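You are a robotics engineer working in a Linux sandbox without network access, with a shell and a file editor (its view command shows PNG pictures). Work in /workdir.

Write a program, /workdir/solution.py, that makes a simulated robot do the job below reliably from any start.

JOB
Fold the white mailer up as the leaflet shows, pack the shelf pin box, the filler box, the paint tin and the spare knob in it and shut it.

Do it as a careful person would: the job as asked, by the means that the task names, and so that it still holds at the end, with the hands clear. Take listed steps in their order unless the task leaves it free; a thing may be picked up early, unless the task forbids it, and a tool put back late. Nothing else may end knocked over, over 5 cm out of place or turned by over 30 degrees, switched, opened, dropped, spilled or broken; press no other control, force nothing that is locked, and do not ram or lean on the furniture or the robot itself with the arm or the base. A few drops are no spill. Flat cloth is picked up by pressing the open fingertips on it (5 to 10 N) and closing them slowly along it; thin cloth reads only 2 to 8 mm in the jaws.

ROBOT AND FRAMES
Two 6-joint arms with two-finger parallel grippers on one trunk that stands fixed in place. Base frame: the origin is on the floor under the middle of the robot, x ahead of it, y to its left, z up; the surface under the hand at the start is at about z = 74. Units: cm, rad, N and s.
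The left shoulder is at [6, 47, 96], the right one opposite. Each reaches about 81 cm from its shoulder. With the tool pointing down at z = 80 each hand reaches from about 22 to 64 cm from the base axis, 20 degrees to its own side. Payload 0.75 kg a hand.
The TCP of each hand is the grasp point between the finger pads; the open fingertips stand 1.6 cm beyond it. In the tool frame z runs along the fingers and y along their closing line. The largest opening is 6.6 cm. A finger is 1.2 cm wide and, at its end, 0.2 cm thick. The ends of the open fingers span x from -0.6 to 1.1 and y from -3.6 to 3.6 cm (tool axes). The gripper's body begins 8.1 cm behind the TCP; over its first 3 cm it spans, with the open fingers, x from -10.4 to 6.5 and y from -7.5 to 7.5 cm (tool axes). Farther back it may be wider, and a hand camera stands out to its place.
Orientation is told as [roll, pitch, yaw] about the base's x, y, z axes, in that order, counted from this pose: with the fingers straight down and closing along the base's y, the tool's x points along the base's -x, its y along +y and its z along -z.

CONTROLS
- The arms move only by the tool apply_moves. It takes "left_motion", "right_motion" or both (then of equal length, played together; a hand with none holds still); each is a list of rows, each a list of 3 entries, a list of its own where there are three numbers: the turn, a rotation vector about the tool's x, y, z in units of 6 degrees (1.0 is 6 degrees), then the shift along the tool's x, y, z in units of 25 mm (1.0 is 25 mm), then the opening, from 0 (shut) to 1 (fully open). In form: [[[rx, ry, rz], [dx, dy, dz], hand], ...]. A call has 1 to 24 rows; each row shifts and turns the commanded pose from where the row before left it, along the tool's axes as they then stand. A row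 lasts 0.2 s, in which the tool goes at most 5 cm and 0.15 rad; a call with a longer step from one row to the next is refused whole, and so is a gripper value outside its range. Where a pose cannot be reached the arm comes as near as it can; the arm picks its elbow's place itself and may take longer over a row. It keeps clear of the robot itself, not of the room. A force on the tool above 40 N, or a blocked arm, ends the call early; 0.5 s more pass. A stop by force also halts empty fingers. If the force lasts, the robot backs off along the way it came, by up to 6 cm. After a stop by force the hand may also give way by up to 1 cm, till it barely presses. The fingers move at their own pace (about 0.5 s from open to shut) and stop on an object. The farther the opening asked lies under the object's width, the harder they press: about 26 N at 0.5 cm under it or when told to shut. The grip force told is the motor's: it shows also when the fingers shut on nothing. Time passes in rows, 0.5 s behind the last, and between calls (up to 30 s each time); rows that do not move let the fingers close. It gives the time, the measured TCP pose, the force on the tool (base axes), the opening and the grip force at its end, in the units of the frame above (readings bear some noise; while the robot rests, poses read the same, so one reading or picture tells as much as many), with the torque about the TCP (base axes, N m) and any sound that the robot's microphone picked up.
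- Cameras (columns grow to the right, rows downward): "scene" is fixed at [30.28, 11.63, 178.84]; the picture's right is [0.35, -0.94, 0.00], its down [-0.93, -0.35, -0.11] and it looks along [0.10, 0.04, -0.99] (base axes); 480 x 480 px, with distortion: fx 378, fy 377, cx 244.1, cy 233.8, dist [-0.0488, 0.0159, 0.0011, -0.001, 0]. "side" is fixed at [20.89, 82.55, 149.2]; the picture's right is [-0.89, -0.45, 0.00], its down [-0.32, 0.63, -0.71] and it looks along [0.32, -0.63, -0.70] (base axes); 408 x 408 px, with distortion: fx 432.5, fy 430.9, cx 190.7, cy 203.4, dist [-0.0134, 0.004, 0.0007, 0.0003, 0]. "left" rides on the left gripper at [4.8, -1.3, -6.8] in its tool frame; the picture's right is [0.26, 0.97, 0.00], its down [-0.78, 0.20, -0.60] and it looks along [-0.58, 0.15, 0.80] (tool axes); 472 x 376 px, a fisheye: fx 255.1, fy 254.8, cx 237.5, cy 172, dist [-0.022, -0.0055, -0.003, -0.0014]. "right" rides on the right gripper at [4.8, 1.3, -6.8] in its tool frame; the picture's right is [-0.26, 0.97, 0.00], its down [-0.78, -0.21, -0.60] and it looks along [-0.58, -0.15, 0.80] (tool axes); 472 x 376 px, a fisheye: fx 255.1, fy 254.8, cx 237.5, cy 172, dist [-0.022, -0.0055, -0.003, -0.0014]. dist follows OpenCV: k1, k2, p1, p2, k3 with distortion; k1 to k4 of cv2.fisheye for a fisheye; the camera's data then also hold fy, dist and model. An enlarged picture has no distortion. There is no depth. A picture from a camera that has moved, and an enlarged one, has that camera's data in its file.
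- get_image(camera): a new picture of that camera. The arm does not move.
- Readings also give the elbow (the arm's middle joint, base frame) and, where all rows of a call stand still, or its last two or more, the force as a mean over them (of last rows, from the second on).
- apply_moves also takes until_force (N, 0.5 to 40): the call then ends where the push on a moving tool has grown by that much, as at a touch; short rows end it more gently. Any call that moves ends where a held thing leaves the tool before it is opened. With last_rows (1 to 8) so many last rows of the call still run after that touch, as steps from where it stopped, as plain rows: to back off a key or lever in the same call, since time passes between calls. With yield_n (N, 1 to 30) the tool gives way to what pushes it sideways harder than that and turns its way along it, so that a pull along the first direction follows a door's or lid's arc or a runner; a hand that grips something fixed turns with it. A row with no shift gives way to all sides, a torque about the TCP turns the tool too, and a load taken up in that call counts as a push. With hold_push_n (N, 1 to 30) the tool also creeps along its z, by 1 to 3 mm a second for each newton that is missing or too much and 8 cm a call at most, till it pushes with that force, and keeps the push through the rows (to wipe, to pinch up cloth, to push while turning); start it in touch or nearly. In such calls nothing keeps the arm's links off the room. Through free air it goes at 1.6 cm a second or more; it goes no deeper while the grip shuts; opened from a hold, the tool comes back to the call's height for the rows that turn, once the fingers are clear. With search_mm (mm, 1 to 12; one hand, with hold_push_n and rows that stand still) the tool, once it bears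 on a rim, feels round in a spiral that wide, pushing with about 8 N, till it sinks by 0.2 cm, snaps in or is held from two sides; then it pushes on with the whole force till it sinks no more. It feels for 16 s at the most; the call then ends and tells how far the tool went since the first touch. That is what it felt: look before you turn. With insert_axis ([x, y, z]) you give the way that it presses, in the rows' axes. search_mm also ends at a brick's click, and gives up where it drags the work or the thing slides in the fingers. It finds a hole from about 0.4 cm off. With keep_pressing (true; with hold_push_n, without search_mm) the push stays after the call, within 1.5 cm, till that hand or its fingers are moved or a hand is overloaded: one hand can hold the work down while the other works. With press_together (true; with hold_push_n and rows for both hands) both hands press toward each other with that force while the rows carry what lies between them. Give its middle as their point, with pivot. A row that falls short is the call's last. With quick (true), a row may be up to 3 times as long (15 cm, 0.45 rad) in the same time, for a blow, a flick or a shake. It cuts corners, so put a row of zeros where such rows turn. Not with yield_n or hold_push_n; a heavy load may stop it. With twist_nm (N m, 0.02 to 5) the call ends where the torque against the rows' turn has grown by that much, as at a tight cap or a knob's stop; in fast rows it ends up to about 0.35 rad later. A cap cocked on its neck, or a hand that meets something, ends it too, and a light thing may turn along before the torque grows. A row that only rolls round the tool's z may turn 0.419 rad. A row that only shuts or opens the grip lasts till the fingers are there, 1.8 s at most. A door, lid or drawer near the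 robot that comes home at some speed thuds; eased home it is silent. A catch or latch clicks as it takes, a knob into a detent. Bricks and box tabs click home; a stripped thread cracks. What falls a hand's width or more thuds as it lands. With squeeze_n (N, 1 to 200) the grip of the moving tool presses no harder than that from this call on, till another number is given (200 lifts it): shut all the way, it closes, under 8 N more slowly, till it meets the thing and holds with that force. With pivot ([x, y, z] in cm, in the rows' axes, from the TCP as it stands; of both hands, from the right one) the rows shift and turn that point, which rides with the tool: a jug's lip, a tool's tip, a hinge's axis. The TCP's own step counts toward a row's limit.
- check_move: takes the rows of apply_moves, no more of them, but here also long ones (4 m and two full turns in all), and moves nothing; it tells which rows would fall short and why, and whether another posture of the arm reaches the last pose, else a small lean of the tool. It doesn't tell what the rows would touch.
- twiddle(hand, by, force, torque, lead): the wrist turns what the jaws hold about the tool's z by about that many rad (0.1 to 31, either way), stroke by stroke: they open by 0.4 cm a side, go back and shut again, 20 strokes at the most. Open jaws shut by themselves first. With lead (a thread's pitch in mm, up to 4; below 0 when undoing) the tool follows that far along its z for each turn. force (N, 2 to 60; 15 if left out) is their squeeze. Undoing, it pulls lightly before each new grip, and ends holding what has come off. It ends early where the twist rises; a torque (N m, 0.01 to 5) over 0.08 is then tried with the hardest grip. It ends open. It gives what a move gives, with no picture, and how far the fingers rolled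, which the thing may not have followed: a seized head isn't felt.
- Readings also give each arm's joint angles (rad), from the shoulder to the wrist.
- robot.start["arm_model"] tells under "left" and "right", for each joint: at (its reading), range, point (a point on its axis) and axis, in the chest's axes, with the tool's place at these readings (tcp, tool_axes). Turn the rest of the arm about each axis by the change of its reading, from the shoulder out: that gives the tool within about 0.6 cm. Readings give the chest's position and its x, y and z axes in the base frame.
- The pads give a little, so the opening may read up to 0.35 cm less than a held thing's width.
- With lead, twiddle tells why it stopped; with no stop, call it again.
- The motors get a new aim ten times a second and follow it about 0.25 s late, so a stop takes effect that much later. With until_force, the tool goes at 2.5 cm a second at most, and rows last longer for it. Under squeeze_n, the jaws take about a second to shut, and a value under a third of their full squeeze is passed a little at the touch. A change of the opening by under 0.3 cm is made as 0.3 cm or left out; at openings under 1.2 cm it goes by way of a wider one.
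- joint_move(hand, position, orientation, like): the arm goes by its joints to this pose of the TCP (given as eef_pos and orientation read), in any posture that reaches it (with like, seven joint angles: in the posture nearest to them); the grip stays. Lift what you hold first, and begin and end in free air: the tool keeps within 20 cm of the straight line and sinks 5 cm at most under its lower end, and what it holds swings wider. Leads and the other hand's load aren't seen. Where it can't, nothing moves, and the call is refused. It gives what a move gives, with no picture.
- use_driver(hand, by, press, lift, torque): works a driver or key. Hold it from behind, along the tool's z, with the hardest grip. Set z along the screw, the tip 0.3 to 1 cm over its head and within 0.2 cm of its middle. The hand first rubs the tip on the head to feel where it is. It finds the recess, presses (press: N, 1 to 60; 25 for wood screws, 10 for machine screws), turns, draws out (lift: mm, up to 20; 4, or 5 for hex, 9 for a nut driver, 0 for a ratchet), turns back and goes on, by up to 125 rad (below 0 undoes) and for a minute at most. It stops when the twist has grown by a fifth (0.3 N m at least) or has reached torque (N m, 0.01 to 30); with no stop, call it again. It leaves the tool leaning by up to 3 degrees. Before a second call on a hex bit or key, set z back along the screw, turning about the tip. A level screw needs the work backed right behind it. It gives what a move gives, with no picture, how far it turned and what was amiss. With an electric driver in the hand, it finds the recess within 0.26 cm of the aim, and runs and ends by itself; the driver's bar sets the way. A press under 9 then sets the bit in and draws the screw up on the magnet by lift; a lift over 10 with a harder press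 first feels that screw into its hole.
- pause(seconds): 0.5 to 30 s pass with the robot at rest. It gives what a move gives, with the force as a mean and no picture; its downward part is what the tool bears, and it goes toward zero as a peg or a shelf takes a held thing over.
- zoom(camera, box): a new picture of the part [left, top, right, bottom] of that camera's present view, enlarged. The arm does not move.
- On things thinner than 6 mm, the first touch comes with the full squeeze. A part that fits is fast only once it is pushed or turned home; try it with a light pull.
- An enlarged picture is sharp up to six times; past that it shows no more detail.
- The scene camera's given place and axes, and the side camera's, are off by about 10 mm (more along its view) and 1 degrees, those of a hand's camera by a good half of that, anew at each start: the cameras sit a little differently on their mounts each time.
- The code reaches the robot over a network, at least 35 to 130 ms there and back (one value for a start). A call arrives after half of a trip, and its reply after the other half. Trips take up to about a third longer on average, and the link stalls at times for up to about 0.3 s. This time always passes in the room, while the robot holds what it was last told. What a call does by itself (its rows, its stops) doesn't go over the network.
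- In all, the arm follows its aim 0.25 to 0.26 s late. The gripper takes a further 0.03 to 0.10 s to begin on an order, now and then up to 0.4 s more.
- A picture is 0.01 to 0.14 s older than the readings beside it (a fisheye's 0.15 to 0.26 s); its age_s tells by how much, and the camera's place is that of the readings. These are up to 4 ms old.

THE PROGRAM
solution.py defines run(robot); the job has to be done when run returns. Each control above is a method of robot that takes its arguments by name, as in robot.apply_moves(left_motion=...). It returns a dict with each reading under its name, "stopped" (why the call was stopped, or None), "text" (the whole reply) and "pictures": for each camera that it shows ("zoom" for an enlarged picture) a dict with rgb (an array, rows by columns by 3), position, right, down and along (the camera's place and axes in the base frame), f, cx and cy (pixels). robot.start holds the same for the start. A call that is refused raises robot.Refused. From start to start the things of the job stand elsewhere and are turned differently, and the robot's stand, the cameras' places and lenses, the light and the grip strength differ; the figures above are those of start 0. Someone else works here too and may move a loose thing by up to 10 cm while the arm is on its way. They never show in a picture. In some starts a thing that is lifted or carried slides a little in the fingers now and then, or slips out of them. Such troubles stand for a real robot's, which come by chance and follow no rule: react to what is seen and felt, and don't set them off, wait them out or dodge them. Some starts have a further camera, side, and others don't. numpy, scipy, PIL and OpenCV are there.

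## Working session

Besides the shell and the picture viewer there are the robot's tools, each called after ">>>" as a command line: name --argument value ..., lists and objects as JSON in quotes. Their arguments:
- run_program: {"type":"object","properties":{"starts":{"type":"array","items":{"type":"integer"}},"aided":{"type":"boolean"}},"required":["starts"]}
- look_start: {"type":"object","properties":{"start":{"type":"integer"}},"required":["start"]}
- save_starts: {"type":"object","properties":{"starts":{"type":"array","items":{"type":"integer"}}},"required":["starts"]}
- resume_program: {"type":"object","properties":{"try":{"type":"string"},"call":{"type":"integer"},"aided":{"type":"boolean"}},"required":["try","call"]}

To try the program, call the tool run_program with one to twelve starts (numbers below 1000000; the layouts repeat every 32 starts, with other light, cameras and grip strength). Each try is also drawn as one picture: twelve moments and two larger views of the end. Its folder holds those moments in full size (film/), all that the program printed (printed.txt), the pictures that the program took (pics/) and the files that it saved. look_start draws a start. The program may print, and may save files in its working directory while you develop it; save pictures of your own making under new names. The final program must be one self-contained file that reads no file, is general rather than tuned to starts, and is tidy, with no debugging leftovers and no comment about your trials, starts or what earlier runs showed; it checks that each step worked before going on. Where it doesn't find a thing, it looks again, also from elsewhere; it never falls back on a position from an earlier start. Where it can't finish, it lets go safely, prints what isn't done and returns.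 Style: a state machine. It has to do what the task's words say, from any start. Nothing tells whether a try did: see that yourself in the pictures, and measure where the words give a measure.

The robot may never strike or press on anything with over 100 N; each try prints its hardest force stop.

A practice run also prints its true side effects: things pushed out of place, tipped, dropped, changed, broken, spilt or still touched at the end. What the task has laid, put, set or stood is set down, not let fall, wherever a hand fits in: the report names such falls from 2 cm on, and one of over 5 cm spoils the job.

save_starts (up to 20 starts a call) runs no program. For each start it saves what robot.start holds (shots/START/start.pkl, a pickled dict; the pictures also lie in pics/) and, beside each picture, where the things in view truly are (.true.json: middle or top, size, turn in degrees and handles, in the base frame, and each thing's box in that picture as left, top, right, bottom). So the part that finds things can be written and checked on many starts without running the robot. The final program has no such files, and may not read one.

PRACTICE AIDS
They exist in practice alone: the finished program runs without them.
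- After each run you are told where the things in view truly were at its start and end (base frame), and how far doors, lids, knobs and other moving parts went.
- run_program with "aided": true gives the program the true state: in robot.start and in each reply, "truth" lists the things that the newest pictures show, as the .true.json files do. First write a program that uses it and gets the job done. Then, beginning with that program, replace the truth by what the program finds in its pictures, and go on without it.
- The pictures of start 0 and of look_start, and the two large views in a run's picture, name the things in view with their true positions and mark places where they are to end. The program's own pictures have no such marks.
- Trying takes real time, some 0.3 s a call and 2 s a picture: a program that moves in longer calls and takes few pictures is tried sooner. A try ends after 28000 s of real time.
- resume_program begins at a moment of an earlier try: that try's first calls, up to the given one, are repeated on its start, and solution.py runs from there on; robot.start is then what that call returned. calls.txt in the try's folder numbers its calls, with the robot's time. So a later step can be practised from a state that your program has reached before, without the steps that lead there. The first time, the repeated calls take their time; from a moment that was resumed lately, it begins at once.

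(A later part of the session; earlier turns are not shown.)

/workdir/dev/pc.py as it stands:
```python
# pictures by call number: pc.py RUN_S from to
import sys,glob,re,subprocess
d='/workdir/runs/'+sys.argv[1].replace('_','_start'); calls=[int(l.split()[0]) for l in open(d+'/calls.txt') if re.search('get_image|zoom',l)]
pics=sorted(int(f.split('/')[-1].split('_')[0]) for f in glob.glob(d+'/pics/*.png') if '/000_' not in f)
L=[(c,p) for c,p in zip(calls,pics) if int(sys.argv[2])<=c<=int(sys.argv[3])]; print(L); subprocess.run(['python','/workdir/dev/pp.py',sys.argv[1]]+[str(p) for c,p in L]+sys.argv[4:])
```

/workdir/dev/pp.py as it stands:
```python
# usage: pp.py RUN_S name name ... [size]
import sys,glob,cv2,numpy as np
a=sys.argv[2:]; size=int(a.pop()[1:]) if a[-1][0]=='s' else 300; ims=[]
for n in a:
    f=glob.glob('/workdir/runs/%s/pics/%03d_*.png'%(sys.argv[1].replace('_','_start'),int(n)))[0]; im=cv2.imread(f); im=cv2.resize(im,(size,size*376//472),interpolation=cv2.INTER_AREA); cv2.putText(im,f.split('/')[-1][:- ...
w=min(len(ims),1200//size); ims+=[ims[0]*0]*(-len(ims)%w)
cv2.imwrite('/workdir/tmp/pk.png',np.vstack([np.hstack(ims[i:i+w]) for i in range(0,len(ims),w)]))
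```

View /workdir/tmp/pk.png

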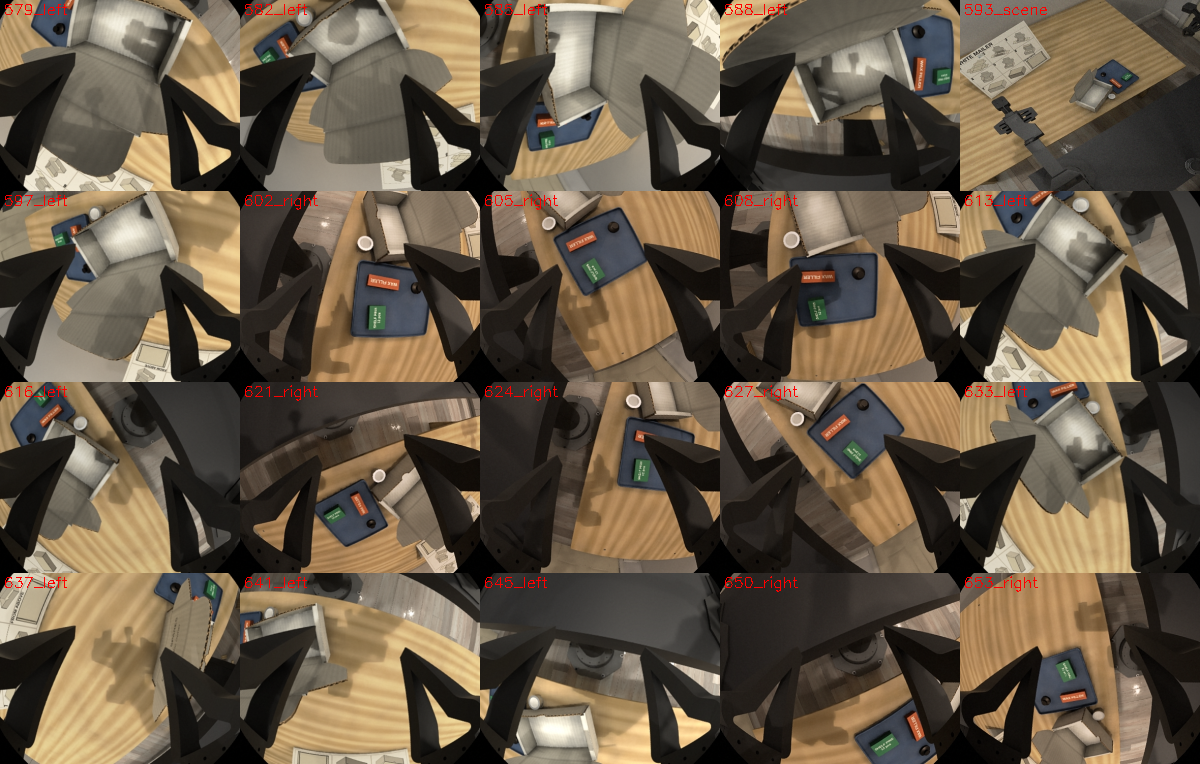

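```bash
cd /workdir && cat src/60_hands.py
```

```text
# ---------------------------------------------------------------- hands at work on the mailer

RIDGE_GAP = 4.2    # of the fingers that hold the mailer by a closed side
PARKED = {'left': np.array([0, -.3, 1.9, 0, 1.3, 0]), 'right': np.array([.2, -.3, 1.9, 0, 1.3, 0])}


def pinch_stroke(angles, name, grip, path, gap, back=4., **details):
    """Comes in along the fingers, pinches a panel and takes it through a list of folds."""
    shapes = [{**angles, **step} for step in path]
    poses = [placed(shape)[INDEX[name]] @ grip for shape in shapes]
    closed = name in EARS and angles['inner ' + name[-1]] > 78
    touch = (name, *side_names(name[-1]), 'back ear ' + name[-1]) if closed else (name, PANELS[name].parent)
    return Stroke([poses[0] @ shift(z=-back), poses[0]] + poses, [gap, gap] + [2 * HALF] * len(poses),
                  [angles, angles] + shapes, touch, name=name, **details)


def bearing(name, point, shape, R):
    """The pose, turned as R, in which the shut fingers just bear on a panel's underside near a point of the flat blank."""
    move, panel = placed(shape)[INDEX[name]], PANELS[name]
    normal, shifts = -move[:3, 2], np.arange(0, 4, .07)
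    near = np.stack(np.meshgrid(*[np.arange(-4, 4.1, .25)] * 2), -1).reshape(-1, 2) + point
    near = (apply(move, np.insert(near[within(panel.outline, near)], 2, 0, 1)) - apply(move, [(*point, 0)])) @ R
    blocked = finger_distance(near - shifts[:, None, None] * (normal @ R), 0).min(-1) < .05
    tip = apply(move, [(*point, 0)])[0] + normal * shifts[blocked].max(initial=0)
    return pose(R, tip)


def push_stroke(name, point, shapes, turns, release, touch=(), **details):
    """The shut fingers bear on a panel through the shapes, and go back with it as far as the shape numbered release."""
    poses = [bearing(name, p, shape, R) for p, shape, R in zip(np.broadcast_to(point, (len(shapes), 2)), shapes, turns)]
    order = [*range(len(poses)), *range(len(poses) - 2, release - 1, -1)]
    first, last = (shift(*placed(shapes[k])[INDEX[name], :3, 2] * -.9) @ poses[k] for k in (0, release))
    return Stroke([first @ shift(z=-4), first, *(poses[k] for k in order), last @ shift(z=-5)], 0,
                  [shapes[k] for k in (0, 0, *order, release)], (name, *touch), name=name, peak=2 + len(poses), **details)


def leaning(lean, azimuth, roll):
    """A hand's turn, in degrees: its wrist leans toward the azimuth, and without a roll the depth camera is uppermost."""
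    return spin(2, azimuth * DEG) @ spin(1, lean * DEG) @ spin(0, np.pi) @ spin(2, roll * DEG)


def turning(first, last, roll, sx, shares):
    """Turns on the way from one (lean, azimuth) to another, mirrored for the side with sx = -1."""
    return [leaning(lean, 90 - sx * (90 - azimuth), sx * roll)
            for lean, azimuth in first + np.subtract(last, first) * shares[:, None]]


def ear_tops(angles, n):
    """The frame between the top corners of a side's ears, and how far apart these are."""
    moves = placed(angles)
    front, back = (apply(moves[INDEX[wall + ' ear ' + n]], [(SIGN[n] * 11.05, y, HALF)])[0] for wall, y in (('front', -10.86), ('back', 10.86)))
    _, y, z = back - front
    return pose(spin(0, np.arctan2(z, y)), (front + back) / 2), np.hypot(y, z)


def slanted(sx, sy, degrees):
    return sx * np.sin(degrees * DEG), sy * np.cos(degrees * DEG)


def both_ways(grip):
    return grip, grip @ FLIP


def through(names, corners, step=6.):
    """Folds in small steps along a list of angle tuples."""
    corners = np.array(corners, float).reshape(-1, len(names))
    rows = [corners[0]]
    for a, b in zip(corners, corners[1:]):
        rows += list(np.linspace(a, b, int(abs(b - a).max() / step) + 2)[1:])
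    return [dict(zip(names, row)) for row in rows]


class Hands:
    """Looking, reaching, pinching and dragging."""

    def __init__(self, robot):
        self.robot = robot
        self.arms = {side: Arm(robot, side) for side in SHOULDER}
        self.left, self.right = self.arms['left'], self.arms['right']
        self.left.partner, self.right.partner = self.right, self.left
        self.box = Tracker(self.arms)
        self.room = None
        self.holding = False
        self.rng = np.random.default_rng(0)
        self.setbacks = 0          # troubles since a step last went through
        self.fumbles = collections.Counter()    # pinches for dragging that failed, by panel
        self.sure = False          # the mailer has just been found unmoved, after a close look that did not show it
        self.under_way = []        # the sets of folds that the present stroke may leave
        self.skew = np.zeros(3)    # what the scene camera's places are off by

    def obstacles(self, arm):
        known = [apply(self.box.frame, card(self.box.angles)), self.room.points] if self.room else []
        return np.vstack([*known, arm.partner.outline()])

    def travel(self, arm, T, gap=None, wrist=None):
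        """Takes the hand through free air to a pose in the base frame."""
        gap = arm.grip if gap is None else gap
        if arm.adrift or (abs(wrap(arm.links() - arm.aim) + arm.bias) > np.repeat([.04, .06], 3)).any():
            arm.resync()
        way = route(arm.side, arm.aim + arm.offset, arm.aim_for(T, wrist) + arm.offset, max(gap, arm.gap), self.obstacles(arm),
                    4.5 if arm.gripping else 2, self.rng)
        if way is None:
            raise Trouble('no free way for the %s hand' % arm.side)
        for q in way:
            arm.cross(q - arm.offset, gap)
        miss = gap_between(forward(arm.side, arm.links()), forward(arm.side, arm.aim))
        if np.linalg.norm(miss[:3]) > 3 or np.linalg.norm(miss[3:]) > 6 * DEG:
            arm.resync()
            raise Trouble('the %s hand did not arrive' % arm.side)
        arm.learn_lag()

    def trace(self, arm, poses, gaps=None, **options):
        arm.trace(self.box.frame @ np.array(poses), gaps, **options)

    def look(self, arm, level=True):
        if not self.box.look(arm, level) and not self.sure:
            raise Unseen('the mailer is not where it was expected')

    def vantages(self, arm, target, nearest, farthest):
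        """Free poses from which the hand's camera looks down on a point, and the effort of going to each."""
        rng = self.rng
        turns = leaning(*rng.uniform([0, -180, -180], [65, 180, 180], (2000, 3)).T)
        sights = apply(arm.mount, SIGHT * rng.uniform(nearest, farthest, (len(turns), 1)))
        poses = pose(turns, target - np.einsum('nij,nj->ni', turns, sights))
        q = inverse(arm.side, poses)
        effort = np.linalg.norm((q - arm.aim) * [4, 4, 3, 1, 1.5, .7], axis=1)
        usable = np.flatnonzero((joint_room(q) > .05) & ((poses @ arm.mount)[:, 2, :3] @ SIGHT < -.55))
        usable = usable[np.argsort(effort[usable] + rng.uniform(0, 3, len(usable)))[:150]]
        usable = usable[free_distance(arm.side, q[usable], OPEN, self.obstacles(arm)) > 3 + 2 * arm.gripping][:50]
        return poses[usable], effort[usable]

    def viewpoints(self, arm):
        """Such poses for the mailer, the most telling first."""
        box, points = self.box, card(self.box.angles)
        weights = np.maximum([box.doubt.get(NAMES[i], 0) for i in CARD_OWNER], .5) ** 2
        poses, effort = self.vantages(arm, apply(box.frame, [np.average(points, 0, weights) / 2 + points.mean(0) / 2])[0], 21, 30)
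        clear = clear_of_fingers(arm.sample, arm.mount)
        left = np.array([Sight(arm.sample, clear, *box.prior(arm, inv(box.frame) @ T)).promise() for T in poses]).reshape(-1, 25)
        return poses[np.argsort(np.log(np.hypot(left[:, 9:], 1.2 * DEG)).sum(1) + .4 * np.log(left[:, 6:9]).sum(1) + .15 * effort)]

    def overview(self, arm, names=(), within=2.5):
        """Looks at the mailer from well chosen places until it is found and these creases' angles are known."""
        failed = []
        for _ in range(4):
            T = next((T for T in self.viewpoints(arm) if all(np.linalg.norm((T - F)[:3, 0]) > .6 for F in failed)), None)
            if T is not None:
                self.travel(arm, T, 0 if arm.gripping else OPEN, 1)
                if not self.box.look(arm):
                    failed.append(T)
                    self.box.disturb(2, 6)
                elif all(self.box.doubt[name] < within for name in names):
                    return
        if len(failed) == 4 or self.box.slide.any():
            raise Trouble('the mailer is not where it was expected')

    def check(self, arm, doubt, cm=.7, degrees=3, hidden=()):
        """After a stroke: measures the mailer's place, and which of the possible folds it has."""
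        box, folds = self.box, next(iter(self.under_way), {})
        box.disturb(cm, degrees)
        box.expect({name: angle for name, angle in box.angles.items() if angle > 5 and box.doubt[name] < 3}, 3)
        box.outcomes = self.under_way
        box.expect(folds, doubt)
        self.overview(arm, set(folds) - box.locked - set(hidden))
        self.under_way = []

    def undertake(self, *outcomes):
        """Notes the sets of folds that a stroke may leave: these, or the present ones."""
        self.under_way = [*outcomes, {name: self.box.angles[name] for name in outcomes[0]}]

    def park(self, arm):
        self.travel(arm, forward(arm.side, PARKED[arm.side]), OPEN, 1)

    def make_room(self, arm):
        if abs(arm.partner.aim - PARKED[arm.partner.side]).max() > .2:
            self.park(arm.partner)

    def survey(self, near, radius, yaws):
        """Finds the mailer and maps the table, first with the scene camera and then with the left hand's."""
        box, picture = self.box, self.robot.get_image(camera='scene')['pictures']['scene']
        view = TopView(picture, shift(*self.skew) @ camera_pose(picture))
        spot, score = view.find(view.only(view.white), faces(box.angles), near, radius, yaws)
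        if score < .3:
            raise Trouble('the mailer is not in sight')
        self.room = Room(view, spot, box.angles)
        box.disturb(3, 4, spot)
        self.park(self.right)
        self.overview(self.left)
        self.skew[:2] += box.spot[:2] - spot[:2]
        self.room = Room(TopView(picture, shift(*self.skew) @ camera_pose(picture)), box.spot, box.angles)

    # choosing where the mailer has to lie for a stroke

    def hold_margins(self, holds, frames):
        poses = frames[..., None, :, :] @ holds
        margins = reach_margin('right', poses[..., None, :, :], 1)
        return poses, np.minimum(margins, (poses[..., 0, 3] - self.room.front - 4) / 10)

    def margin(self, arm, stroke, frames):
        poses = frames[..., None, :, :] @ stroke.poses[stroke.keys]
        margin = reach_margin(arm.side, poses, stroke.wrist)
        if hasattr(stroke, 'rests'):
            margin = np.minimum(margin, (apply(frames, stroke.rests)[..., 0].min(-1) - self.room.front - 1) / 10)
        if stroke.holds is not None:
            margin = np.minimum(margin, self.hold_margins(stroke.holds, frames)[1].max(-1))
        return margin

    def keeps_from(self, arm, stroke, frame, points):
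        q = inverse(arm.side, frame @ stroke.poses[stroke.keys], stroke.wrist)
        local = apply(inv(forward(arm.side, q)), points)
        return min(body_distance(arm.side, local).min(), finger_distance(local, OPEN).min(),
                   arm_distance(arm.side, q, points).min())

    def best_hold(self, stroke, frame, spare):
        """The right hand's best pose for holding the mailer during a stroke of the left; None if there is none."""
        poses, margins = self.hold_margins(stroke.holds, frame)
        firm = ~CARRIED[INDEX['outer ' + 'LR'[int(stroke.holds[0, 0, 3] > 0)]], CARD_OWNER]
        swept = np.vstack([card(stroke.shapes[k])[firm] for k in stroke.keys[::2]])
        things = np.vstack([self.room.points, apply(frame, swept[swept[:, 2] > 1])])
        for i in np.argsort(-np.minimum(margins, .2 if stroke.holds[0, 2, 3] > 3 else .3), kind='stable'):
            near, outline = apply(inv(poses[i]), things), arm_outline('right', inverse('right', poses[i]), OPEN)
            if (margins[i] > spare / 20 and body_distance('right', near).min() > .5 + spare / 2
                    and (stroke.holds[i, 2, 3] > 3 or finger_distance(near, OPEN).min() > .8 + spare / 2)
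                    and self.keeps_from(self.left, stroke, frame, outline) > 2 + spare):
                return stroke.holds[i]
        return None

    def is_free(self, arm, stroke, frame, spare=0.):
        q = inverse(arm.side, frame @ stroke.poses[stroke.keys], stroke.wrist)
        return (self.keeps_from(arm, stroke, frame, self.room.points) > 1.5 + spare
                and all(arm_distance(arm.side, q[i], apply(frame, card(stroke.shapes[k]))) > 1 + spare
                        for i, k in enumerate(stroke.keys))
                and (stroke.holds is None or self.best_hold(stroke, frame, spare) is not None))

    def possible(self, strokes, frame, least, spare=0.):
        """The strokes that the left arm can make with the mailer in this frame, the best first."""
        arm = self.left
        margins = [self.margin(arm, stroke, frame) for stroke in strokes]
        order = np.argsort([self.rng.uniform(0, .15 * self.setbacks) - min(m, .4) - .15 * (stroke.wrist == arm.wrist)
                            for m, stroke in zip(margins, strokes)])
        return (strokes[i] for i in order if margins[i] > least and self.is_free(arm, strokes[i], frame, spare))

    def fitting(self, strokes):
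        strokes = [stroke for stroke in strokes if stroke.clearance('left') > .1]
        if not strokes:
            raise Trouble('the hand does not fit in')
        return strokes + [stroke.other_wrist() for stroke in strokes]

    def worth(self, strokes, worth, least=.1):
        """Lowers each spot's worth to how well the left arm could make one of the strokes there; under the least it is 0."""
        worth = worth.copy()
        if strokes[0].holds is not None:
            good = worth > least
            worth[good] = np.minimum(worth[good], self.hold_margins(strokes[0].holds, SPOT_FRAMES[good])[1].max(-1))
        good = worth > least
        frames, best = SPOT_FRAMES[good], np.full(good.sum(), -1.)
        for stroke in strokes:
            hopeful = np.flatnonzero(best < worth[good])
            for T in stroke.poses[[len(stroke.poses) * 2 // 3, 0]]:
                hopeful = hopeful[reach_margin('left', frames[hopeful, None] @ T, stroke.wrist) > np.maximum(best[hopeful], least)]
            best[hopeful] = np.maximum(best[hopeful], self.margin(self.left, stroke, frames[hopeful]))
        worth[good] = np.minimum(worth[good], best)
        return worth * (worth > least)

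    def suitable(self, strokes):
        """Each free spot's worth for one of the strokes; where few suit, tighter ones count too."""
        margins = self.room.margin(self.box.angles, SPOT_FRAMES)
        for room, least in ((0, .1), (0, .05), (-1.1, .05), (-2.1, .05), (-3.1, .03))[min(2 * self.setbacks, 4):]:
            worth = self.worth(strokes, .35 * (margins > room), least)
            if (worth > 0).sum() > 8:
                break
        return worth

    def choose(self, strokes, later=tuple, modest=False):
        """The best of the strokes; first the mailer is dragged round, if need be, to where the later ones also suit."""
        strokes = self.fitting(strokes)
        for least, spare in [(.08, 0), (.02, -.5), (.02, -.5), (0, -1), (-.03, -1)][modest or self.setbacks > 1:]:
            for stroke in self.possible(strokes, self.box.frame, least, spare):
                return stroke
            if least >= 0:
                worth = self.suitable(strokes)
                thens = [self.worth(self.fitting(group), worth) for group in later()]
                self.bring(strokes, worth, sum(np.where(then > 0, 50 * (.35 - then), 35) for then in thens))
        raise Trouble('no place is found for the mailer')

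    def handles(self, angles, least=-.05):
        """The best pinches by which the mailer can be dragged from where it lies; a wing or a tight fit is the last resort."""
        options = [('wing ' + n, (sx * 10, 17), slanted(sx, 1, slant), 0) for n, sx in SIGN.items() for slant in (80, 55)
                   if angles['back'] > 60 and angles['wing ' + n] < 10]
        if angles['front'] > RAISED:
            ways = [(3, -9.5, 45)] if angles['tuck'] > 40 else [(2.4, -8.8, 0), (3.5, -8.8, 35)]
            options += [('front', (sx * x, y), slanted(sx, -1, slant), max(angles['front'], 50)) for sx in (-1, 1) for x, y, slant in ways]
        for wall, sy in (('front', -1), ('back', 1)):
            for n, sx in SIGN.items():
                ear = wall + ' ear ' + n
                if angles['front'] < 60 and max(angles[ear], angles[wall]) > RAISED:
                    options += [(ear, (sx * 11.3, sy * 8.5), slanted(sx, sy, slant), max(angles[ear], 52 * (angles[wall] < 30)))
                                for slant in (90, 60, 40)]
        options += [('front ear ' + n, (sx * x, -8.9), slanted(-sx, -1, slant), 90)
                    for n, sx in SIGN.items() if angles['inner ' + n] > 78 for x, slant in ((12, 15), (12.35, 28), (13.1, 40))]
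        strokes = [pinch_stroke(angles, name, grip, [{name: angle}], 5.8 if angle > angles[name] + 10 else 4)
                   for name, tip, toward, angle in options for grip in both_ways(on_panel(name, tip, toward))]
        for stroke in strokes:
            stroke.ease = stroke.clearance('left')
        strokes = [way for stroke in strokes if stroke.ease > .8 - .5 * (angles['tuck'] > 40) for way in (stroke, stroke.other_wrist())]
        strokes = list(self.possible(strokes, self.box.frame, least))
        return ([stroke for stroke in strokes if 'wing' not in stroke.name and stroke.ease > .8] or strokes)[:5]

    def bring(self, strokes, worth, penalty=0):
        """Drags the mailer to a spot of high worth and low penalty for the strokes, or as near to one as a single grip allows."""
        arm, start = self.left, spot_cell(self.box.spot)
        stands = self.room.margin(self.box.angles, SPOT_FRAMES)
        price = 1 + 2 * np.clip(1.5 - stands, 0, 9) ** 2
        penalty = penalty + np.where(worth > 0, 60 * (.35 - worth), np.inf) + 2 * price
        tightest = min(stands[start] - 1, stands[np.isfinite(penalty)].min(initial=0) - .5)
        plans = []
        for handle in self.handles(self.box.angles):
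            usable = (self.margin(arm, handle, SPOT_FRAMES) > .03) & (stands > tightest)
            held = inverse(arm.side, SPOT_FRAMES @ handle.poses[1], handle.wrist)
            plans.append((handle, *spread_from(start, np.where(usable, price, np.inf), held)))
        if not plans:
            raise Trouble('the mailer offers no grip')
        totals = np.array([total + penalty + 40 * self.fumbles[handle.name] for handle, total, _ in plans])
        for spare, k in itertools.product((.7, 0, -.4), np.argsort(totals, axis=None)[:300]):
            i, *cell = np.unravel_index(k, totals.shape)
            if np.isfinite(totals.flat[k]) and any(self.possible(strokes, SPOT_FRAMES[tuple(cell)], min(.1, worth[tuple(cell)] - .01), spare)):
                return self.drag(plans[i][0], plans[i][2], tuple(cell), start)
        goals = SPOTS[np.isfinite(penalty)]
        if not len(goals):
            raise Trouble('no place is found for the mailer')
        far = abs(wrap(SPOTS[0, 0, :, 2, None] - goals[:, 2])).min(1)
        price = price + self.rng.uniform(0, 20 * self.setbacks, price.shape)
        price[start] = np.inf
        totals = np.array([total + 200 * far + 2 * price for _, total, _ in plans])
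        if np.isinf(totals.min()):
            raise Trouble('the mailer cannot be brought into reach')
        i, *cell = np.unravel_index(totals.argmin(), totals.shape)
        self.drag(plans[i][0], plans[i][2], tuple(cell), start)

    def drag(self, handle, back, cell, start):
        arm, spots = self.left, []
        while cell != start:
            spots.insert(0, SPOTS[cell])
            i, j, k = np.subtract(cell, back[cell])
            cell = (i, j, k % SPOTS.shape[2])
        self.fumbles[handle.name] += 1
        self.pinch(arm, handle)
        self.fumbles[handle.name] = 0
        spots = np.array([self.box.spot] + (spots or [SPOTS[start]]))
        spots[:, 2] = np.unwrap(spots[:, 2])
        for _ in range(2):
            spots[1:-1] = (spots[:-2] + 2 * spots[1:-1] + spots[2:]) / 4
        held = inv(self.box.frame) @ arm.aimed_pose()
        way = shift(z=self.box.x[3] + .1) @ on_table(spots) @ held
        if {'outer L', 'outer R'} <= self.box.locked:    # its contents would creep about if it slid flat on the table
            way = [way[0], shift(z=.8) @ way[0], *shift(z=1.5) @ way, *(shift(z=z) @ way[-1] for z in (1, .5, 0))]
        try:
            arm.trace(way[1:], speed=2.2)
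        finally:
            now = arm.pose() @ inv(held)
            self.box.disturb(1, 3, [now[0, 3], now[1, 3], np.arctan2(now[1, 0], now[0, 0])])
        self.let_go(arm, handle.gaps[0])
        self.box.expect({handle.name: max(self.box.angles[handle.name], sprung_back(handle.shapes[-1][handle.name]))}, 4)
        self.look(arm)

    # holding and pinching

    def hold(self, stroke):
        """The right hand's open fingers press the mailer down by a flap, or with their sides by two ears or a closed side."""
        arm, holds = self.right, (self.best_hold(stroke, self.box.frame, spare) for spare in (.7, 0, -.7))
        T = next((T for T in holds if T is not None), None)
        if T is None:
            raise Trouble('the right hand finds no hold')
        n, high = 'LR'[int(T[0, 3] > 0)], T[2, 3] > 3
        self.lift_hold()
        views = self.box.frame @ ([pose(leaning(lean, 90 - 90 * SIGN[n] + aside, 0), (SIGN[n] * x, -1, 10))
                                   for x in (14, 17) for lean in (45, 54) for aside in (0, -20, 20)] if high else [shift(z=3.5) @ T])
        ease = np.minimum(reach_margin('right', views[:, None], 1), free_distance('right', inverse('right', views), OPEN, self.obstacles(arm)) / 20)
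        self.travel(arm, views[np.minimum(ease, .1).argmax()], OPEN, 1)
        self.box.look(arm)
        if high:
            closed = 'outer ' + n in self.box.locked
            if not closed:
                T = ear_tops(self.box.angles, n)[0] @ pose(T[:3, :3]) @ shift(*-FLANK)
            arm.jaws(RIDGE_GAP if closed else OPEN, rows=1)
            self.travel(arm, self.box.frame @ shift(z=2.2) @ T, wrist=1)
        self.holding = True
        self.trace(arm, [shift(z=1) @ T])
        self.trace(arm, [T], push=19 if high else 15, speed=.35)
        arm.level()
        if high:
            self.box.disturb(.4, 2)
            self.box.expect({name: self.box.angles[name] for name in ('front', 'back', 'outer ' + n, 'front ear ' + n, 'back ear ' + n)}, 7)
        self.note('held', arm=arm)

    def draw_walls(self, n, goal):
        """The right hand's fingers, lying on side n's ears, close and sink so that the walls come to these angles."""
        arm, box = self.right, self.box
        steps = through(list(goal), [[box.angles[wall] for wall in goal], list(goal.values())], 2.5)
        frames, widths = map(np.array, zip(*[ear_tops({**box.angles, **step}, n) for step in steps]))
        self.trace(arm, frames @ inv(frames[0]) @ inv(box.frame) @ arm.aimed_pose(), arm.grip + widths - widths[0])
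        arm.level()
        box.disturb(.3, 1.5)
        box.expect(goal, 6)

    def lift_hold(self):
        arm = self.right
        if self.holding:
            arm.push, self.holding = 0., False
            arm.line(shift(z=2.2 if self.box.locked else 5) @ arm.aimed_pose())
            self.box.disturb(.5, 2)
            self.box.expect({wall: min(self.box.angles[wall], 83) for wall in ('front', 'back')}, 6)

    def release(self):
        if self.holding:
            self.lift_hold()
            self.park(self.right)

    def reach(self, arm, stroke):
        """Goes to where a stroke begins and takes a close look there."""
        if self.holding and (stroke.holds is None or self.keeps_from(arm, stroke, self.box.frame, self.right.outline()) < 1.5):
            self.release()
        if not self.holding:
            self.make_room(arm)
        self.travel(arm, self.box.frame @ stroke.poses[0], stroke.gaps[0], stroke.wrist)
        if stroke.holds is not None and not self.holding:
            self.hold(stroke)
        self.box.disturb(.3, 1)
        self.look(arm)
        if stroke.rest:
            self.undertake(stroke.rest)

    def pinch(self, arm, stroke):
        self.reach(arm, stroke)
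        self.trace(arm, stroke.poses[:2], speed=1.3)
        arm.jaws(0, 26, 6)
        self.box.disturb(.5, 3)
        if not .08 < arm.gap < 1.3:
            raise Trouble('the card is not between the fingers')
        arm.gripping = True

    def let_go(self, arm, gap, back=4.):
        arm.relax()
        arm.jaws(gap)
        arm.line(arm.aimed_pose() @ shift(z=-back))

    def back_off(self, arm):
        """Lets go of whatever the hand has or holds down, and draws it up."""
        pressing = self.holding and arm is self.right
        arm.relax()
        arm.aim = arm.links()
        steps = [lambda: arm.jaws(min(OPEN, arm.gap + 2.5)), arm.resync, lambda: arm.line(shift(z=2) @ arm.aimed_pose() @ shift(z=-5))]
        for step in [self.lift_hold] if pressing else steps:
            try:
                step()
            except (Trouble, self.robot.Refused) as trouble:
                print('While backing off:', trouble)
```

```bash
cd /workdir && awk '$1>440 && $1<490' runs/088_start84/calls.txt | awk '{printf "%s %s %s | ", $1,$2,substr($4,1,5)}'; python dev/pc.py 088_84 450 520 s300
```

```text
441 821.9 apply | 442 825.7 apply | 443 827.0 apply | 444 828.0 pause | 445 828.1 get_i | 446 829.9 apply | 447 833.7 apply | 448 836.5 apply | 449 837.5 pause | 450 837.6 get_i | 451 840.0 apply | 452 841.0 pause | 453 841.1 get_i | 454 842.7 apply | 455 843.8 pause | 456 843.8 get_i | 457 844.9 apply | 458 846.0 pause | 459 846.0 get_i | 460 847.0 joint | 461 848.2 apply | 462 849.2 pause | 463 849.3 get_i | 464 853.0 apply | 465 854.0 pause | 466 854.1 get_i | 467 857.0 apply | 468 860.9 apply | 469 861.9 apply | 470 862.9 pause | 471 863.0 get_i | 472 864.6 apply | 473 868.8 apply | 474 872.0 apply | 475 873.0 pause | 476 873.1 get_i | 477 874.4 apply | 478 875.5 pause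 | 479 875.5 get_i | 480 876.8 apply | 481 877.9 pause | 482 877.9 get_i | 483 881.0 apply | 484 883.4 apply | 485 884.5 pause | 486 884.5 get_i | 487 885.7 apply | 488 886.8 pause | 489 886.9 get_i | [(450, 501), (453, 504), (456, 507), (459, 510), (463, 514), (466, 517), (471, 522), (476, 528), (479, 531), (482, 534), (486, 538), (489, 541), (492, 544), (501, 553), (504, 556), (507, 560), (510, 563), (513, 566)]
```

View /workdir/tmp/pk.png

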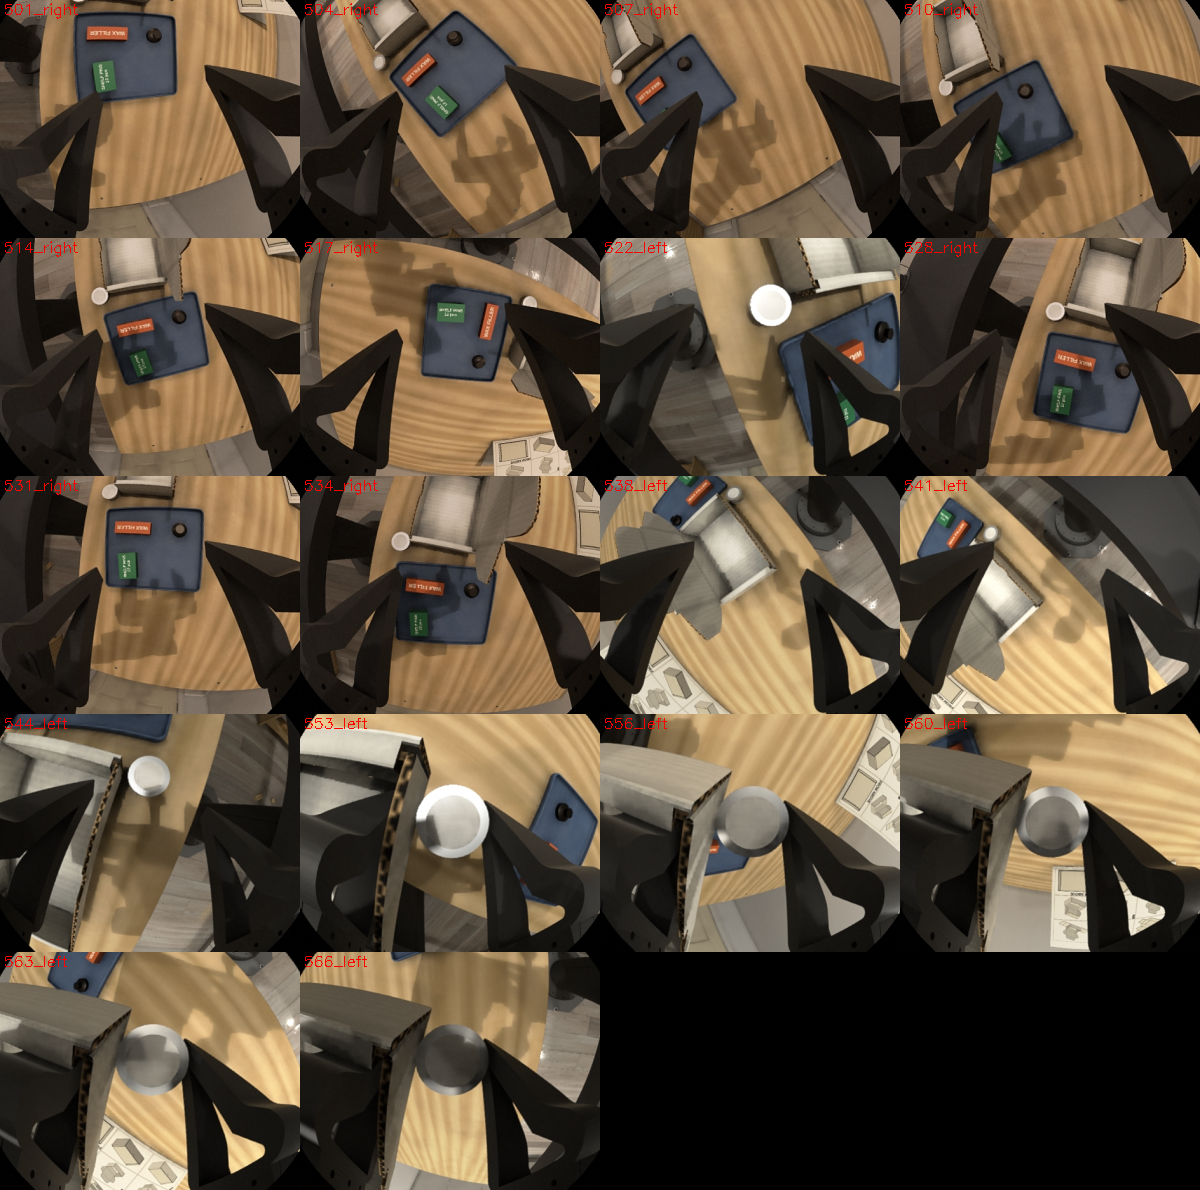

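```bash
cd /workdir && cat dev/i8.py dev/off.py; grep -n "def finger_distance" -B12 -A40 src/20_model.py src/10_kin.py src/50_plan.py | cut -d- -f3- | head -120
```

```text
__name__='x'; exec(open('/workdir/dev/i7.py').read())
for run in sys.argv[1:]:
  for r in recs(run):
    P=r['picture']; view=r['view']; tint=tints(*view,r['bare']); out='%s %3d'%(run,r['n']); bad=False
    for it in make_items():
        t=r['truth'].get(it.name)
        vis=t and (sample(view[2],project(P,view[1],apply(on_table([*t['centre'][:2],t['yaw']*DEG]),it.outline()*1.3)))>.99).mean() or 0
        near=t and np.linalg.norm(np.array(t['centre'][:2])-r['near'][:2])<12
        if it.find(*view,tint,r['near'],r['bare'][:,0].min()-3):
            d=it.frame[:2,3]-(t['centre'][:2] if t else 0); out+=' | %.1f e%.2f %+5.1f %+5.1f%s'%(vis,it.error,*d,'S' if it.size!=it.sizes[0] else ' ')
            bad|=np.linalg.norm(d)>2.6 or it.size!=it.sizes[0] or (vis==1 and near and it.error>.25)
        else: out+=' | %.1f %18s'%(vis,''); bad|=bool(vis==1 and near)
    if bad: print(out)
exec(open('/workdir/dev/vl.py').read())
import json,os,time
FORMED={'front':89,'back':89,**{k+' '+n:v for n in 'LR' for k,v in(('outer',90),('top',88),('inner',92),('front ear',90),('back ear',90))}}
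def job(n,cls,angles={}):
    st=pickle.load(open(f'/workdir/shots/{n}/start.pkl','rb')); T={t['name']:t for t in json.load(open(f'/workdir/shots/{n}/pics/000_scene.true.json'))['things']}
    r=type('R',(),dict(start=st))(); j=cls(r); P=st['pictures']['scene']; M=T['white mailer']; j.box.x[:3]=[*M['centre'][:2],M['yaw']*DEG]
    j.room=Room(TopView(P,camera_pose(P)),j.box.spot,j.box.angles); j.box.expect(angles,1); j.items=make_items()
    for it in j.items: t=T[it.name]; it.frame=shift(z=.4)@on_table([*t['centre'][:2],t['yaw']*DEG])
    if 'shallow blue tray' in T: t=T['shallow blue tray']; j.room.tray=np.array([*t['centre'][:2],t['yaw']*DEG])
    return j
def load(d,n=None):
    import glob
    f=open((glob.glob('/workdir/runs/%s'%d+'*'*(d[-1]!='/')) if isinstance(d,str) else ['/workdir/tmp/d%d'%d])[0]+'/states.pkl','rb')
    while True:
        try: k,v=pickle.load(f)
        except EOFError: break
        if k=='room': room=v
        else:
            S=v
            if k==n: break
    j=Job(type('R',(),dict(start=pickle.load(open('/workdir/shots/0/start.pkl','rb'))))()); j.__dict__.update(S['j']); j.box.__dict__.update(S['box']); j.room=Room.__new__(Room); j.room.__dict__.update(room); j.room.taken=j.room.free_above<=0; j.truth=S['truth']
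    for i,d in zip(j.items,S['items']): i.__dict__.update(d)
    for k,a in j.arms.items(): a.__dict__.update(S['arms'][k]); a.sample=j.robot.start['pictures'][k]
    print('spot',j.box.spot/[1,1,DEG],'front',j.room.front,'tray',j.room.tray[:2],'leaflet',j.room.tall[:,:2].min(0),j.room.tall[:,1].max(),{''.join(w[0] for w in k.split()):round(v) for k,v in j.box.angles.items() if abs(v)>1 and k not in j.box.locked}); return j
def show(tag,w):
    print(tag,(w>.1).sum(),' '.join('%d:%d'%(y,c) for y,c in zip(range(-180,180,10),(w>.1).sum((0,1))) if c), *((SPOTS[w>.1].min(0)[:2],SPOTS[w>.1].max(0)[:2]) if (w>.1).any() else ''))
def pic(f):
    P=json.load(open(f+'.json')); P['rgb']=cv2.imread(f+'.png')[...,::-1].copy(); return P
def rebuilt(run,n,home,spot,angles,f='010_scene'):
    j=job(n,Job); P=pic('/workdir/runs/%s/pics/%s'%(run,f)); v=TopView(P,camera_pose(P)); flat=dict.fromkeys(NAMES[1:],0.); t=np.array(home)*[1,1,DEG]
    sp=v.find(v.only(v.white),faces(flat),t,6,t[2]+np.arange(-5,6,5)*DEG)[0]; j.room=Room(TopView(P,shift(*(t-sp)[:2])@camera_pose(P)),t,flat)
    j.box.x[:3]=np.array(spot)*[1,1,DEG]; j.box.expect(angles,1); print('front',j.room.front,'tray',j.room.tray[:2],'leaflet',j.room.tall[:,:2].min(0),j.room.tall[:,1].max()); return j

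def columns(points):
    return np.ascontiguousarray(np.moveaxis(points, -1, 0), np.float32)


def body_distance(side, points, back=0.):
    """From points in the hand's frame to the hand without its fingers, or to the room it needs to draw back so far."""
    points = columns(points)
    return np.min([outside(*(np.maximum(low - v, v - high) for v, low, high in zip(points, *box)))
                   for box in (hand_boxes(side) - [back * EZ, 0 * EZ]).tolist()], 0)


src/10_kin.py:191:def finger_distance(points, gap):
    x, y, z = columns(points)
    y, depth = abs(y) - float(gap) / 2, np.clip(-z, 0, 6.5)
    return outside(np.maximum(x - .2 * depth, -x - .35 * depth) - .5, np.maximum(.096 * depth - y, y - .2 - .42 * depth),
                   np.maximum(z, -z - 10))


@functools.lru_cache()
def body_corners(side):
    return np.array([[box[i, 0], box[j, 1], box[k, 2]] for box in hand_boxes(side)
                     for i in (0, 1) for j in (0, 1) for k in (0, 1)])


def finger_corners(gap):
    return np.array([[x, s * (gap / 2 + y), z] for s in (1, -1)
                     for x, y, z in ((-.5, 0, 0), (.5, 0, 0), (-2.2, 2.9, -6.5), (1.5, 2.9, -6.5))])


def arm_outline(side, q, gap):
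    """Points on an arm and its hand, for the other arm to keep clear of."""
    elbow, wrist = elbow_and_wrist(side, q)
    corners = np.vstack([body_corners(side), finger_corners(gap)])
    spine = np.vstack([np.linspace(SHOULDER[side], elbow, 8), np.linspace(elbow, wrist, 10)])
    return np.vstack([apply(forward(side, q), corners), *(spine + 4 * e for e in np.vstack([np.eye(3), -np.eye(3)]))])


def segment_distance(a, b, points):
    length = np.linalg.norm(b - a, axis=-1, keepdims=True)
    way = (b - a) / length
    along = way @ points.T - dot(a, way)
    square = (points ** 2).sum(1) - 2 * a @ points.T + dot(a, a)
    return np.sqrt(abs(square - along ** 2 + (along - np.clip(along, 0, length)) ** 2))
```

```bash
cd /workdir && cat src/45_room.py; ls dev
```

```text
# ---------------------------------------------------------------- the table from above

CELL = .5
GRID = np.stack(np.meshgrid(np.arange(10, 95, CELL), np.arange(-50, 90, CELL), [TABLE], indexing='ij'), -1)[:, :, 0]
TRAY = np.array([(-8.5, -10, 1), (8.5, -10, 1), (8.5, 10, 1), (-8.5, 10, 1)])
STAND_FRONT = 17.5    # nothing on the table may come nearer to the robot's stand


def cells(points):
    return (points[..., :2] - GRID[0, 0, :2]) / CELL


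def opened(mask, size):
    return cv2.morphologyEx(mask.astype(np.uint8), cv2.MORPH_OPEN, disc(size)) > 0


def grown(mask, size):
    return cv2.dilate(mask.astype(np.uint8), disc(size)) > 0


def depth_in(mask):
    return cv2.distanceTransform(mask.astype(np.uint8), cv2.DIST_L2, 3) * CELL


def under_tray(spot):
    return (abs(apply(inv(on_table(spot)), GRID)) < 1.05 * TRAY.max(0)).all(-1)


class TopView:
    """A picture laid on the table's plane and sorted into wood, white card and blue tray."""

    def __init__(self, picture, camera):
        self.eye = camera[:3, 3]
        self.pixels = pixels = project(picture, camera, GRID)
        self.seen = ((pixels > 0) & (pixels < np.array(picture['rgb'].shape[1::-1]) - 1)).all(-1)
        self.rgb = sample(cv2.GaussianBlur(picture['rgb'].astype(np.float32), (0, 0), .7), pixels) + 4
        warmth, bright = np.log(self.rgb[..., 0] / self.rgb[..., 2]), self.rgb.mean(-1)
        middle = self.seen & (abs(GRID[..., 0] - 50) < 15) & (abs(GRID[..., 1] - 15) < 50)
        middle |= not middle.any()
        lit = middle & (bright > .6 * np.percentile(bright[middle], 80))
        pale, warm = np.percentile(warmth[lit], [5, 75])
        level = np.median(bright[lit & (warmth >= (pale + warm) / 2)])
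        self.wood, self.top = (self.seen & (warmth > pale + k * (warm - pale)) & (bright > .3 * level) for k in (.5, .7))
        self.blue = self.seen & (warmth < pale - .25)
        self.white = self.seen & ~self.wood & ~self.blue & (bright > .68 * level)

    def cover(self, polygons):
        """The cells that polygons in the base frame hide in this view."""
        mask = np.zeros(GRID.shape[:2], np.uint8)
        for points in polygons:
            points = self.eye + (points - self.eye) * (self.eye[2] - TABLE) / np.maximum(self.eye[2] - points[:, 2:], 3)
            cv2.fillPoly(mask, [(cells(points)[:, ::-1] * 8).round().astype(np.int32)], 1, shift=3)
        return mask > 0

    def only(self, colour):
        """Evidence for a thing of this colour: 1 where it shows, -1 where another does."""
        return (2. * colour - self.wood - self.white - self.blue).astype(np.float32)

    def find(self, evidence, polygons, near, radius, yaws):
        """The spot within the radius where a thing's silhouette fits best, and how well it fits (up to 1)."""
        allowed = np.linalg.norm(GRID[..., :2] - near[:2], axis=-1) < radius
        i, j = cells(np.asarray(near, float)).round().astype(int)
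        fits = []
        for yaw in yaws:
            inside = self.cover([apply(on_table([*GRID[i, j, :2], yaw]), polygon) for polygon in polygons])
            border = grown(inside, 11) & ~inside
            kernel = (inside / inside.sum() - border / border.sum()).astype(np.float32) / 2
            score = cv2.filter2D(evidence, -1, kernel, anchor=(int(j), int(i)), borderType=cv2.BORDER_CONSTANT) * allowed
            at = np.unravel_index(score.argmax(), score.shape)
            fits.append((score[at], *GRID[at][:2], yaw))
        return np.array(max(fits)[1:]), max(fits)[0]


class Room:
    """Where the table begins and what else stands on it."""

    def __init__(self, view, spot, angles):
        mailer = grown(view.cover([apply(on_table(spot), face) for face in faces(angles)]), 9)
        known = view.seen & ~mailer & (abs(GRID[..., 1] - 20) < 45)
        wooden = (view.top & known).sum(1) / (known.sum(1) + 1)
        self.front = GRID[np.correlate(wooden[:70], np.repeat([-1, 1], 8)).argmax() + 8, 0, 0]
        tray, score = view.find(view.only(view.blue), [TRAY], (42, -14), 30, np.arange(0, 180, 5) * DEG)
        if score < .25:
            raise Trouble('the tray is not in sight')
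        tall = opened(view.white & ~mailer & ~grown(under_tray(tray), 5) & (GRID[..., 0] > self.front + 3), 3)
        self.taken = opened(cv2.morphologyEx(tall.astype(np.uint8), cv2.MORPH_CLOSE, disc(9)), 9)
        rim = np.unique((GRID[self.taken & grown(~self.taken, 3)] / 3).round(), axis=0) * [3, 3, 0]
        self.tall = np.vstack([rim + (TABLE + z) * EZ for z in range(0, 30, 4)])
        self.place_tray(tray)

    def place_tray(self, spot):
        self.tray, low = spot, under_tray(spot)
        self.free, self.free_above = (depth_in(~taken) - depth_in(taken) for taken in (low | self.taken, self.taken))
        self.points = np.vstack([self.tall, GRID[::4, ::4][low[::4, ::4]] + 2.6 * EZ])

    def margin(self, angles, frames):
        """How well the mailer, so folded, stands on the table and clear of other things in each of the frames."""
        points = card(angles)
        stands = apply(frames, np.vstack([np.insert(PANELS['floor'].outline, 2, 0, 1), points.mean(0) * 1.5]))
        margins = [stands[..., 0].min(-1) - self.front - .5]
        for part, free in ((points[points[:, 2] < 2.2], self.free), (points, self.free_above)):
            rim = cv2.convexHull(part[:, :2].astype(np.float32))[:, 0].astype(float)
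            outline = np.vstack([rim, along_lines([np.vstack([rim, rim[:1]])], 5)[0][:, :2]])
            outline = apply(frames, part[np.linalg.norm(outline[:, None] - part[:, :2], axis=-1).argmin(1)])
            at = np.clip(cells(outline).round().astype(int), 0, np.array(free.shape) - 1)
            margins += [free[at[..., 0], at[..., 1]].min(-1) - 1.5, outline[..., 0].min(-1) - STAND_FRONT]
        return np.min(margins, 0)
all.sh
b.sh
cr.py
dbg.py
e1.py
e2.py
e3.py
e4.py
e5.py
e6.py
e7.py
e8.py
ed.py
expo.py
fake.py
fcal.py
final.py
fz.sh
hook.py
i1.py
i2.py
i3.py
i4.py
i5.py
i6.py
i7.py
i8.py
i9.py
it.py
it2.py
j1.py
j2.py
j3.py
j4.py
j5.py
j6.py
lg.sh
lib0.py
lib1.py
mont.py
o66.py
off.py
p1.py
p2.py
p3.py
p4.py
p5.py
p6.py
pc.py
pk.py
pp.py
probe.py
prof.sh
r.sh
s1.py
s2.py
s3.py
s4.py
s5.py
s6.py
sh1.py
sh2.py
sh3.py
state.py
sum.py
sv.py
t1.py
t10.py
t11.py
t12.py
t13.py
t14.py
t15.py
t16.py
t17.py
t18.py
t19.py
t2.py
t20.py
t3.py
t4.py
t5.py
t6.py
t7.py
t8.py
t9.py
top.py
v1.py
v2.py
v3.py
v4.py
vis0.py
vl.py
x1.py
```

```bash
cd /workdir && cat dev/i7.py dev/i9.py dev/vl.py; cat runs/088_start84/pics/602_right.json; grep -n "def picture" -A14 src/40_arm.py; grep -n "def clear_of_fingers" -A22 src/30_vision.py; ls runs | awk -F_ '{print $1}' | uniq -c | tail -30 | tr '\n' ' '; ls runs/*/items*.pkl 2>/dev/null | wc -l
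```

```text
exec(open('/workdir/dev/off.py').read())
import glob
def recs(run):
    d=glob.glob('/workdir/runs/%s'%run.replace('_','_start'))[0]; f=open(d+'/items.pkl','rb'); j=job(int(d.split('start')[-1])%32,Packer)
    while True:
        try: r=pickle.load(f)
        except EOFError: return
        P=r['picture']; r['view']=P,r['camera'],clear_of_fingers(P,r['mount']); r['bare']=GRID[(j.room.free>3)&(abs(GRID[...,0]-j.room.front-21)<18)]; yield r
if __name__=='__main__':
  ims=[]
  for a in sys.argv[1:]:
    run,ns=a.split(':')
    for r in recs(run):
        if r['n'] not in eval(ns+','): continue
        P=r['picture']; tint=tints(*r['view'],r['bare']); t=r['truth']['paint tin']; u=np.clip(project(P,r['camera'],np.array([t['centre']]))[0].astype(int),50,320); sl=np.s_[u[1]-50:u[1]+50,u[0]-50:u[0]+50]
        it=make_items()[0]; g=lambda x:cv2.cvtColor(np.clip(x,0,255).astype(np.uint8),8)
        ims.append(np.vstack([P['rgb'][sl][...,::-1]]+[g(m[sl]*255) for m in it.colours(*tint)]+[g(128+300*tint[0][sl]),g(200+100*tint[2][sl])]))
        print(r['n'],'warm',tint[0][sl][15:90:5,50],'\n    level',tint[2][sl][15:90:5,50])
  cv2.imwrite('/workdir/tmp/a.png',cv2.resize(np.hstack(ims),None,fx=1.5,fy=1.5))
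__name__='x'; exec(open('/workdir/dev/i7.py').read())
L={'paint tin':[],'spare knob':[]}
def levels(view,tint,truth):
    out={}
    for it in make_items()[:2]:
        if it.name not in truth: continue
        u=project(view[0],view[1],np.array([[*truth[it.name],TABLE+1.3]]))[0]
        it.level=(-9,9)
        bs=[b for b in it.blobs(tint,view[2]) if np.linalg.norm(b.mean(0)-u)<15 and len(b)<6000]
        if bs: b=bs[0]; v=tint[2][b[:,1],b[:,0]]; out[it.name]=np.percentile(v,[20,50])
    return out
for run in sys.argv[1:]:
  for r in recs(run):
    for k,v in levels(r['view'],tints(*r['view'],r['bare']),{k:t['centre'][:2] for k,t in r['truth'].items() if 'centre' in t}).items(): L[k].append(v)
for k,v in L.items(): print(k,len(v),np.percentile(v,[0,2,10,50,90,98,100],axis=0).T.round(2))
j=job(66,Job); T={it.name:it.frame[:2,3]+[.8,.9] for it in j.items}
P=pic('/workdir/runs/068_start66/pics/009_right'); mount=find_mount(P,'right',6.59)
for f in sorted(glob.glob('/workdir/runs/068_start66/pics/4[2-9]?_right.png'))[:12]:
    P=pic(f[:-4]); view=P,camera_pose(P),clear_of_fingers(P,mount)
    print(f[-13:],levels(view,tints(*view,GRID[(j.room.free > 3) & (abs(GRID[..., 0] - j.room.front - 21) < 18)]),T))
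import pickle,sys
exec(open('/workdir/tmp/core.py').read())
np.set_printoptions(precision=2,suppress=True,linewidth=200)
def load(run):
    import glob; f=open(glob.glob('/workdir/runs/%s*/looks.pkl'%run)[0],'rb'); out=[]
    while True:
        try: out.append(pickle.load(f))
        except EOFError: return out
{"position": [30.16, -10.39, 102.41], "right": [0.922, 0.2946, 0.2512], "down": [0.3234, -0.9428, -0.0812], "along": [0.2128, 0.1561, -0.9645], "f": 255.1, "cx": 237.5, "cy": 172.0, "fy": 254.8, "dist": [-0.022, -0.0055, -0.003, -0.0014], "model": "fisheye", "age_s": 0.209}201:    def picture(self):
202-        """A picture is older than the readings, so the hand has to rest first."""
203-        self.wait(.5)
204-        return self.robot.get_image(camera=self.side)['pictures'][self.side]
205-
206-    def outline(self):
207-        return arm_outline(self.side, self.q + self.offset, self.gap)
208-
209-
210-# ---------------------------------------------------------------- keeping track of the mailer
211-
212-LEAST_SHARE = .5    # of the edges that a picture should show
213-
214-
215-class Tracker:
120:def clear_of_fingers(picture, mount):
121-    """1 where a hand camera sees past its open fingers."""
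122-    clear = np.zeros(picture['rgb'].shape[:2], np.float32)
123-    cv2.circle(clear, (int(picture['cx']), int(picture['cy'])), int(picture['f']), 1, -1)
124-    clear[:5] = clear[-5:] = clear[:, :5] = clear[:, -5:] = 0
125-    for finger in np.split(finger_corners(OPEN), 2):
126-        finger = np.vstack([finger, finger[2:] - 1.5 * EZ, finger[2] * [1, .55, 1]])
127-        cv2.fillConvexPoly(clear, cv2.convexHull(project(picture, mount, finger).astype(np.int32)), 0)
128-    return cv2.erode(clear, disc(15))
129-
130-
131-# ---------------------------------------------------------------- the mailer in a picture
132-
133-def edge_points(lines):
134-    parts = [along_lines(lines(panel), EDGE_STEP) for panel in PANELS.values()]
135-    return (np.vstack([p[0] for p in parts]), np.vstack([p[1] for p in parts]),
136-            np.repeat(np.arange(len(parts)), [len(p[0]) for p in parts]))
137-
138-
139-def crease_line(panel):
140-    corners = panel.outline - panel.crease[:2]
141-    reach = (corners @ panel.axis[:2])[corners @ panel.out[:2] < .3]
142-    return [panel.crease[:2] + np.outer([reach.min(), reach.max()], panel.axis[:2])] if panel.parent else []
      1 053       1 054       1 055       1 056       1 057       4 058       1 059       1 060       1 061       1 062       8 063      12 064      12 065      12 066      12 067      12 068      12 074       1 076       4 077      12 078       1 079       1 080       1 081       1 082       1 083       1 084       1 085       1 086       1 087      12 088 38
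```

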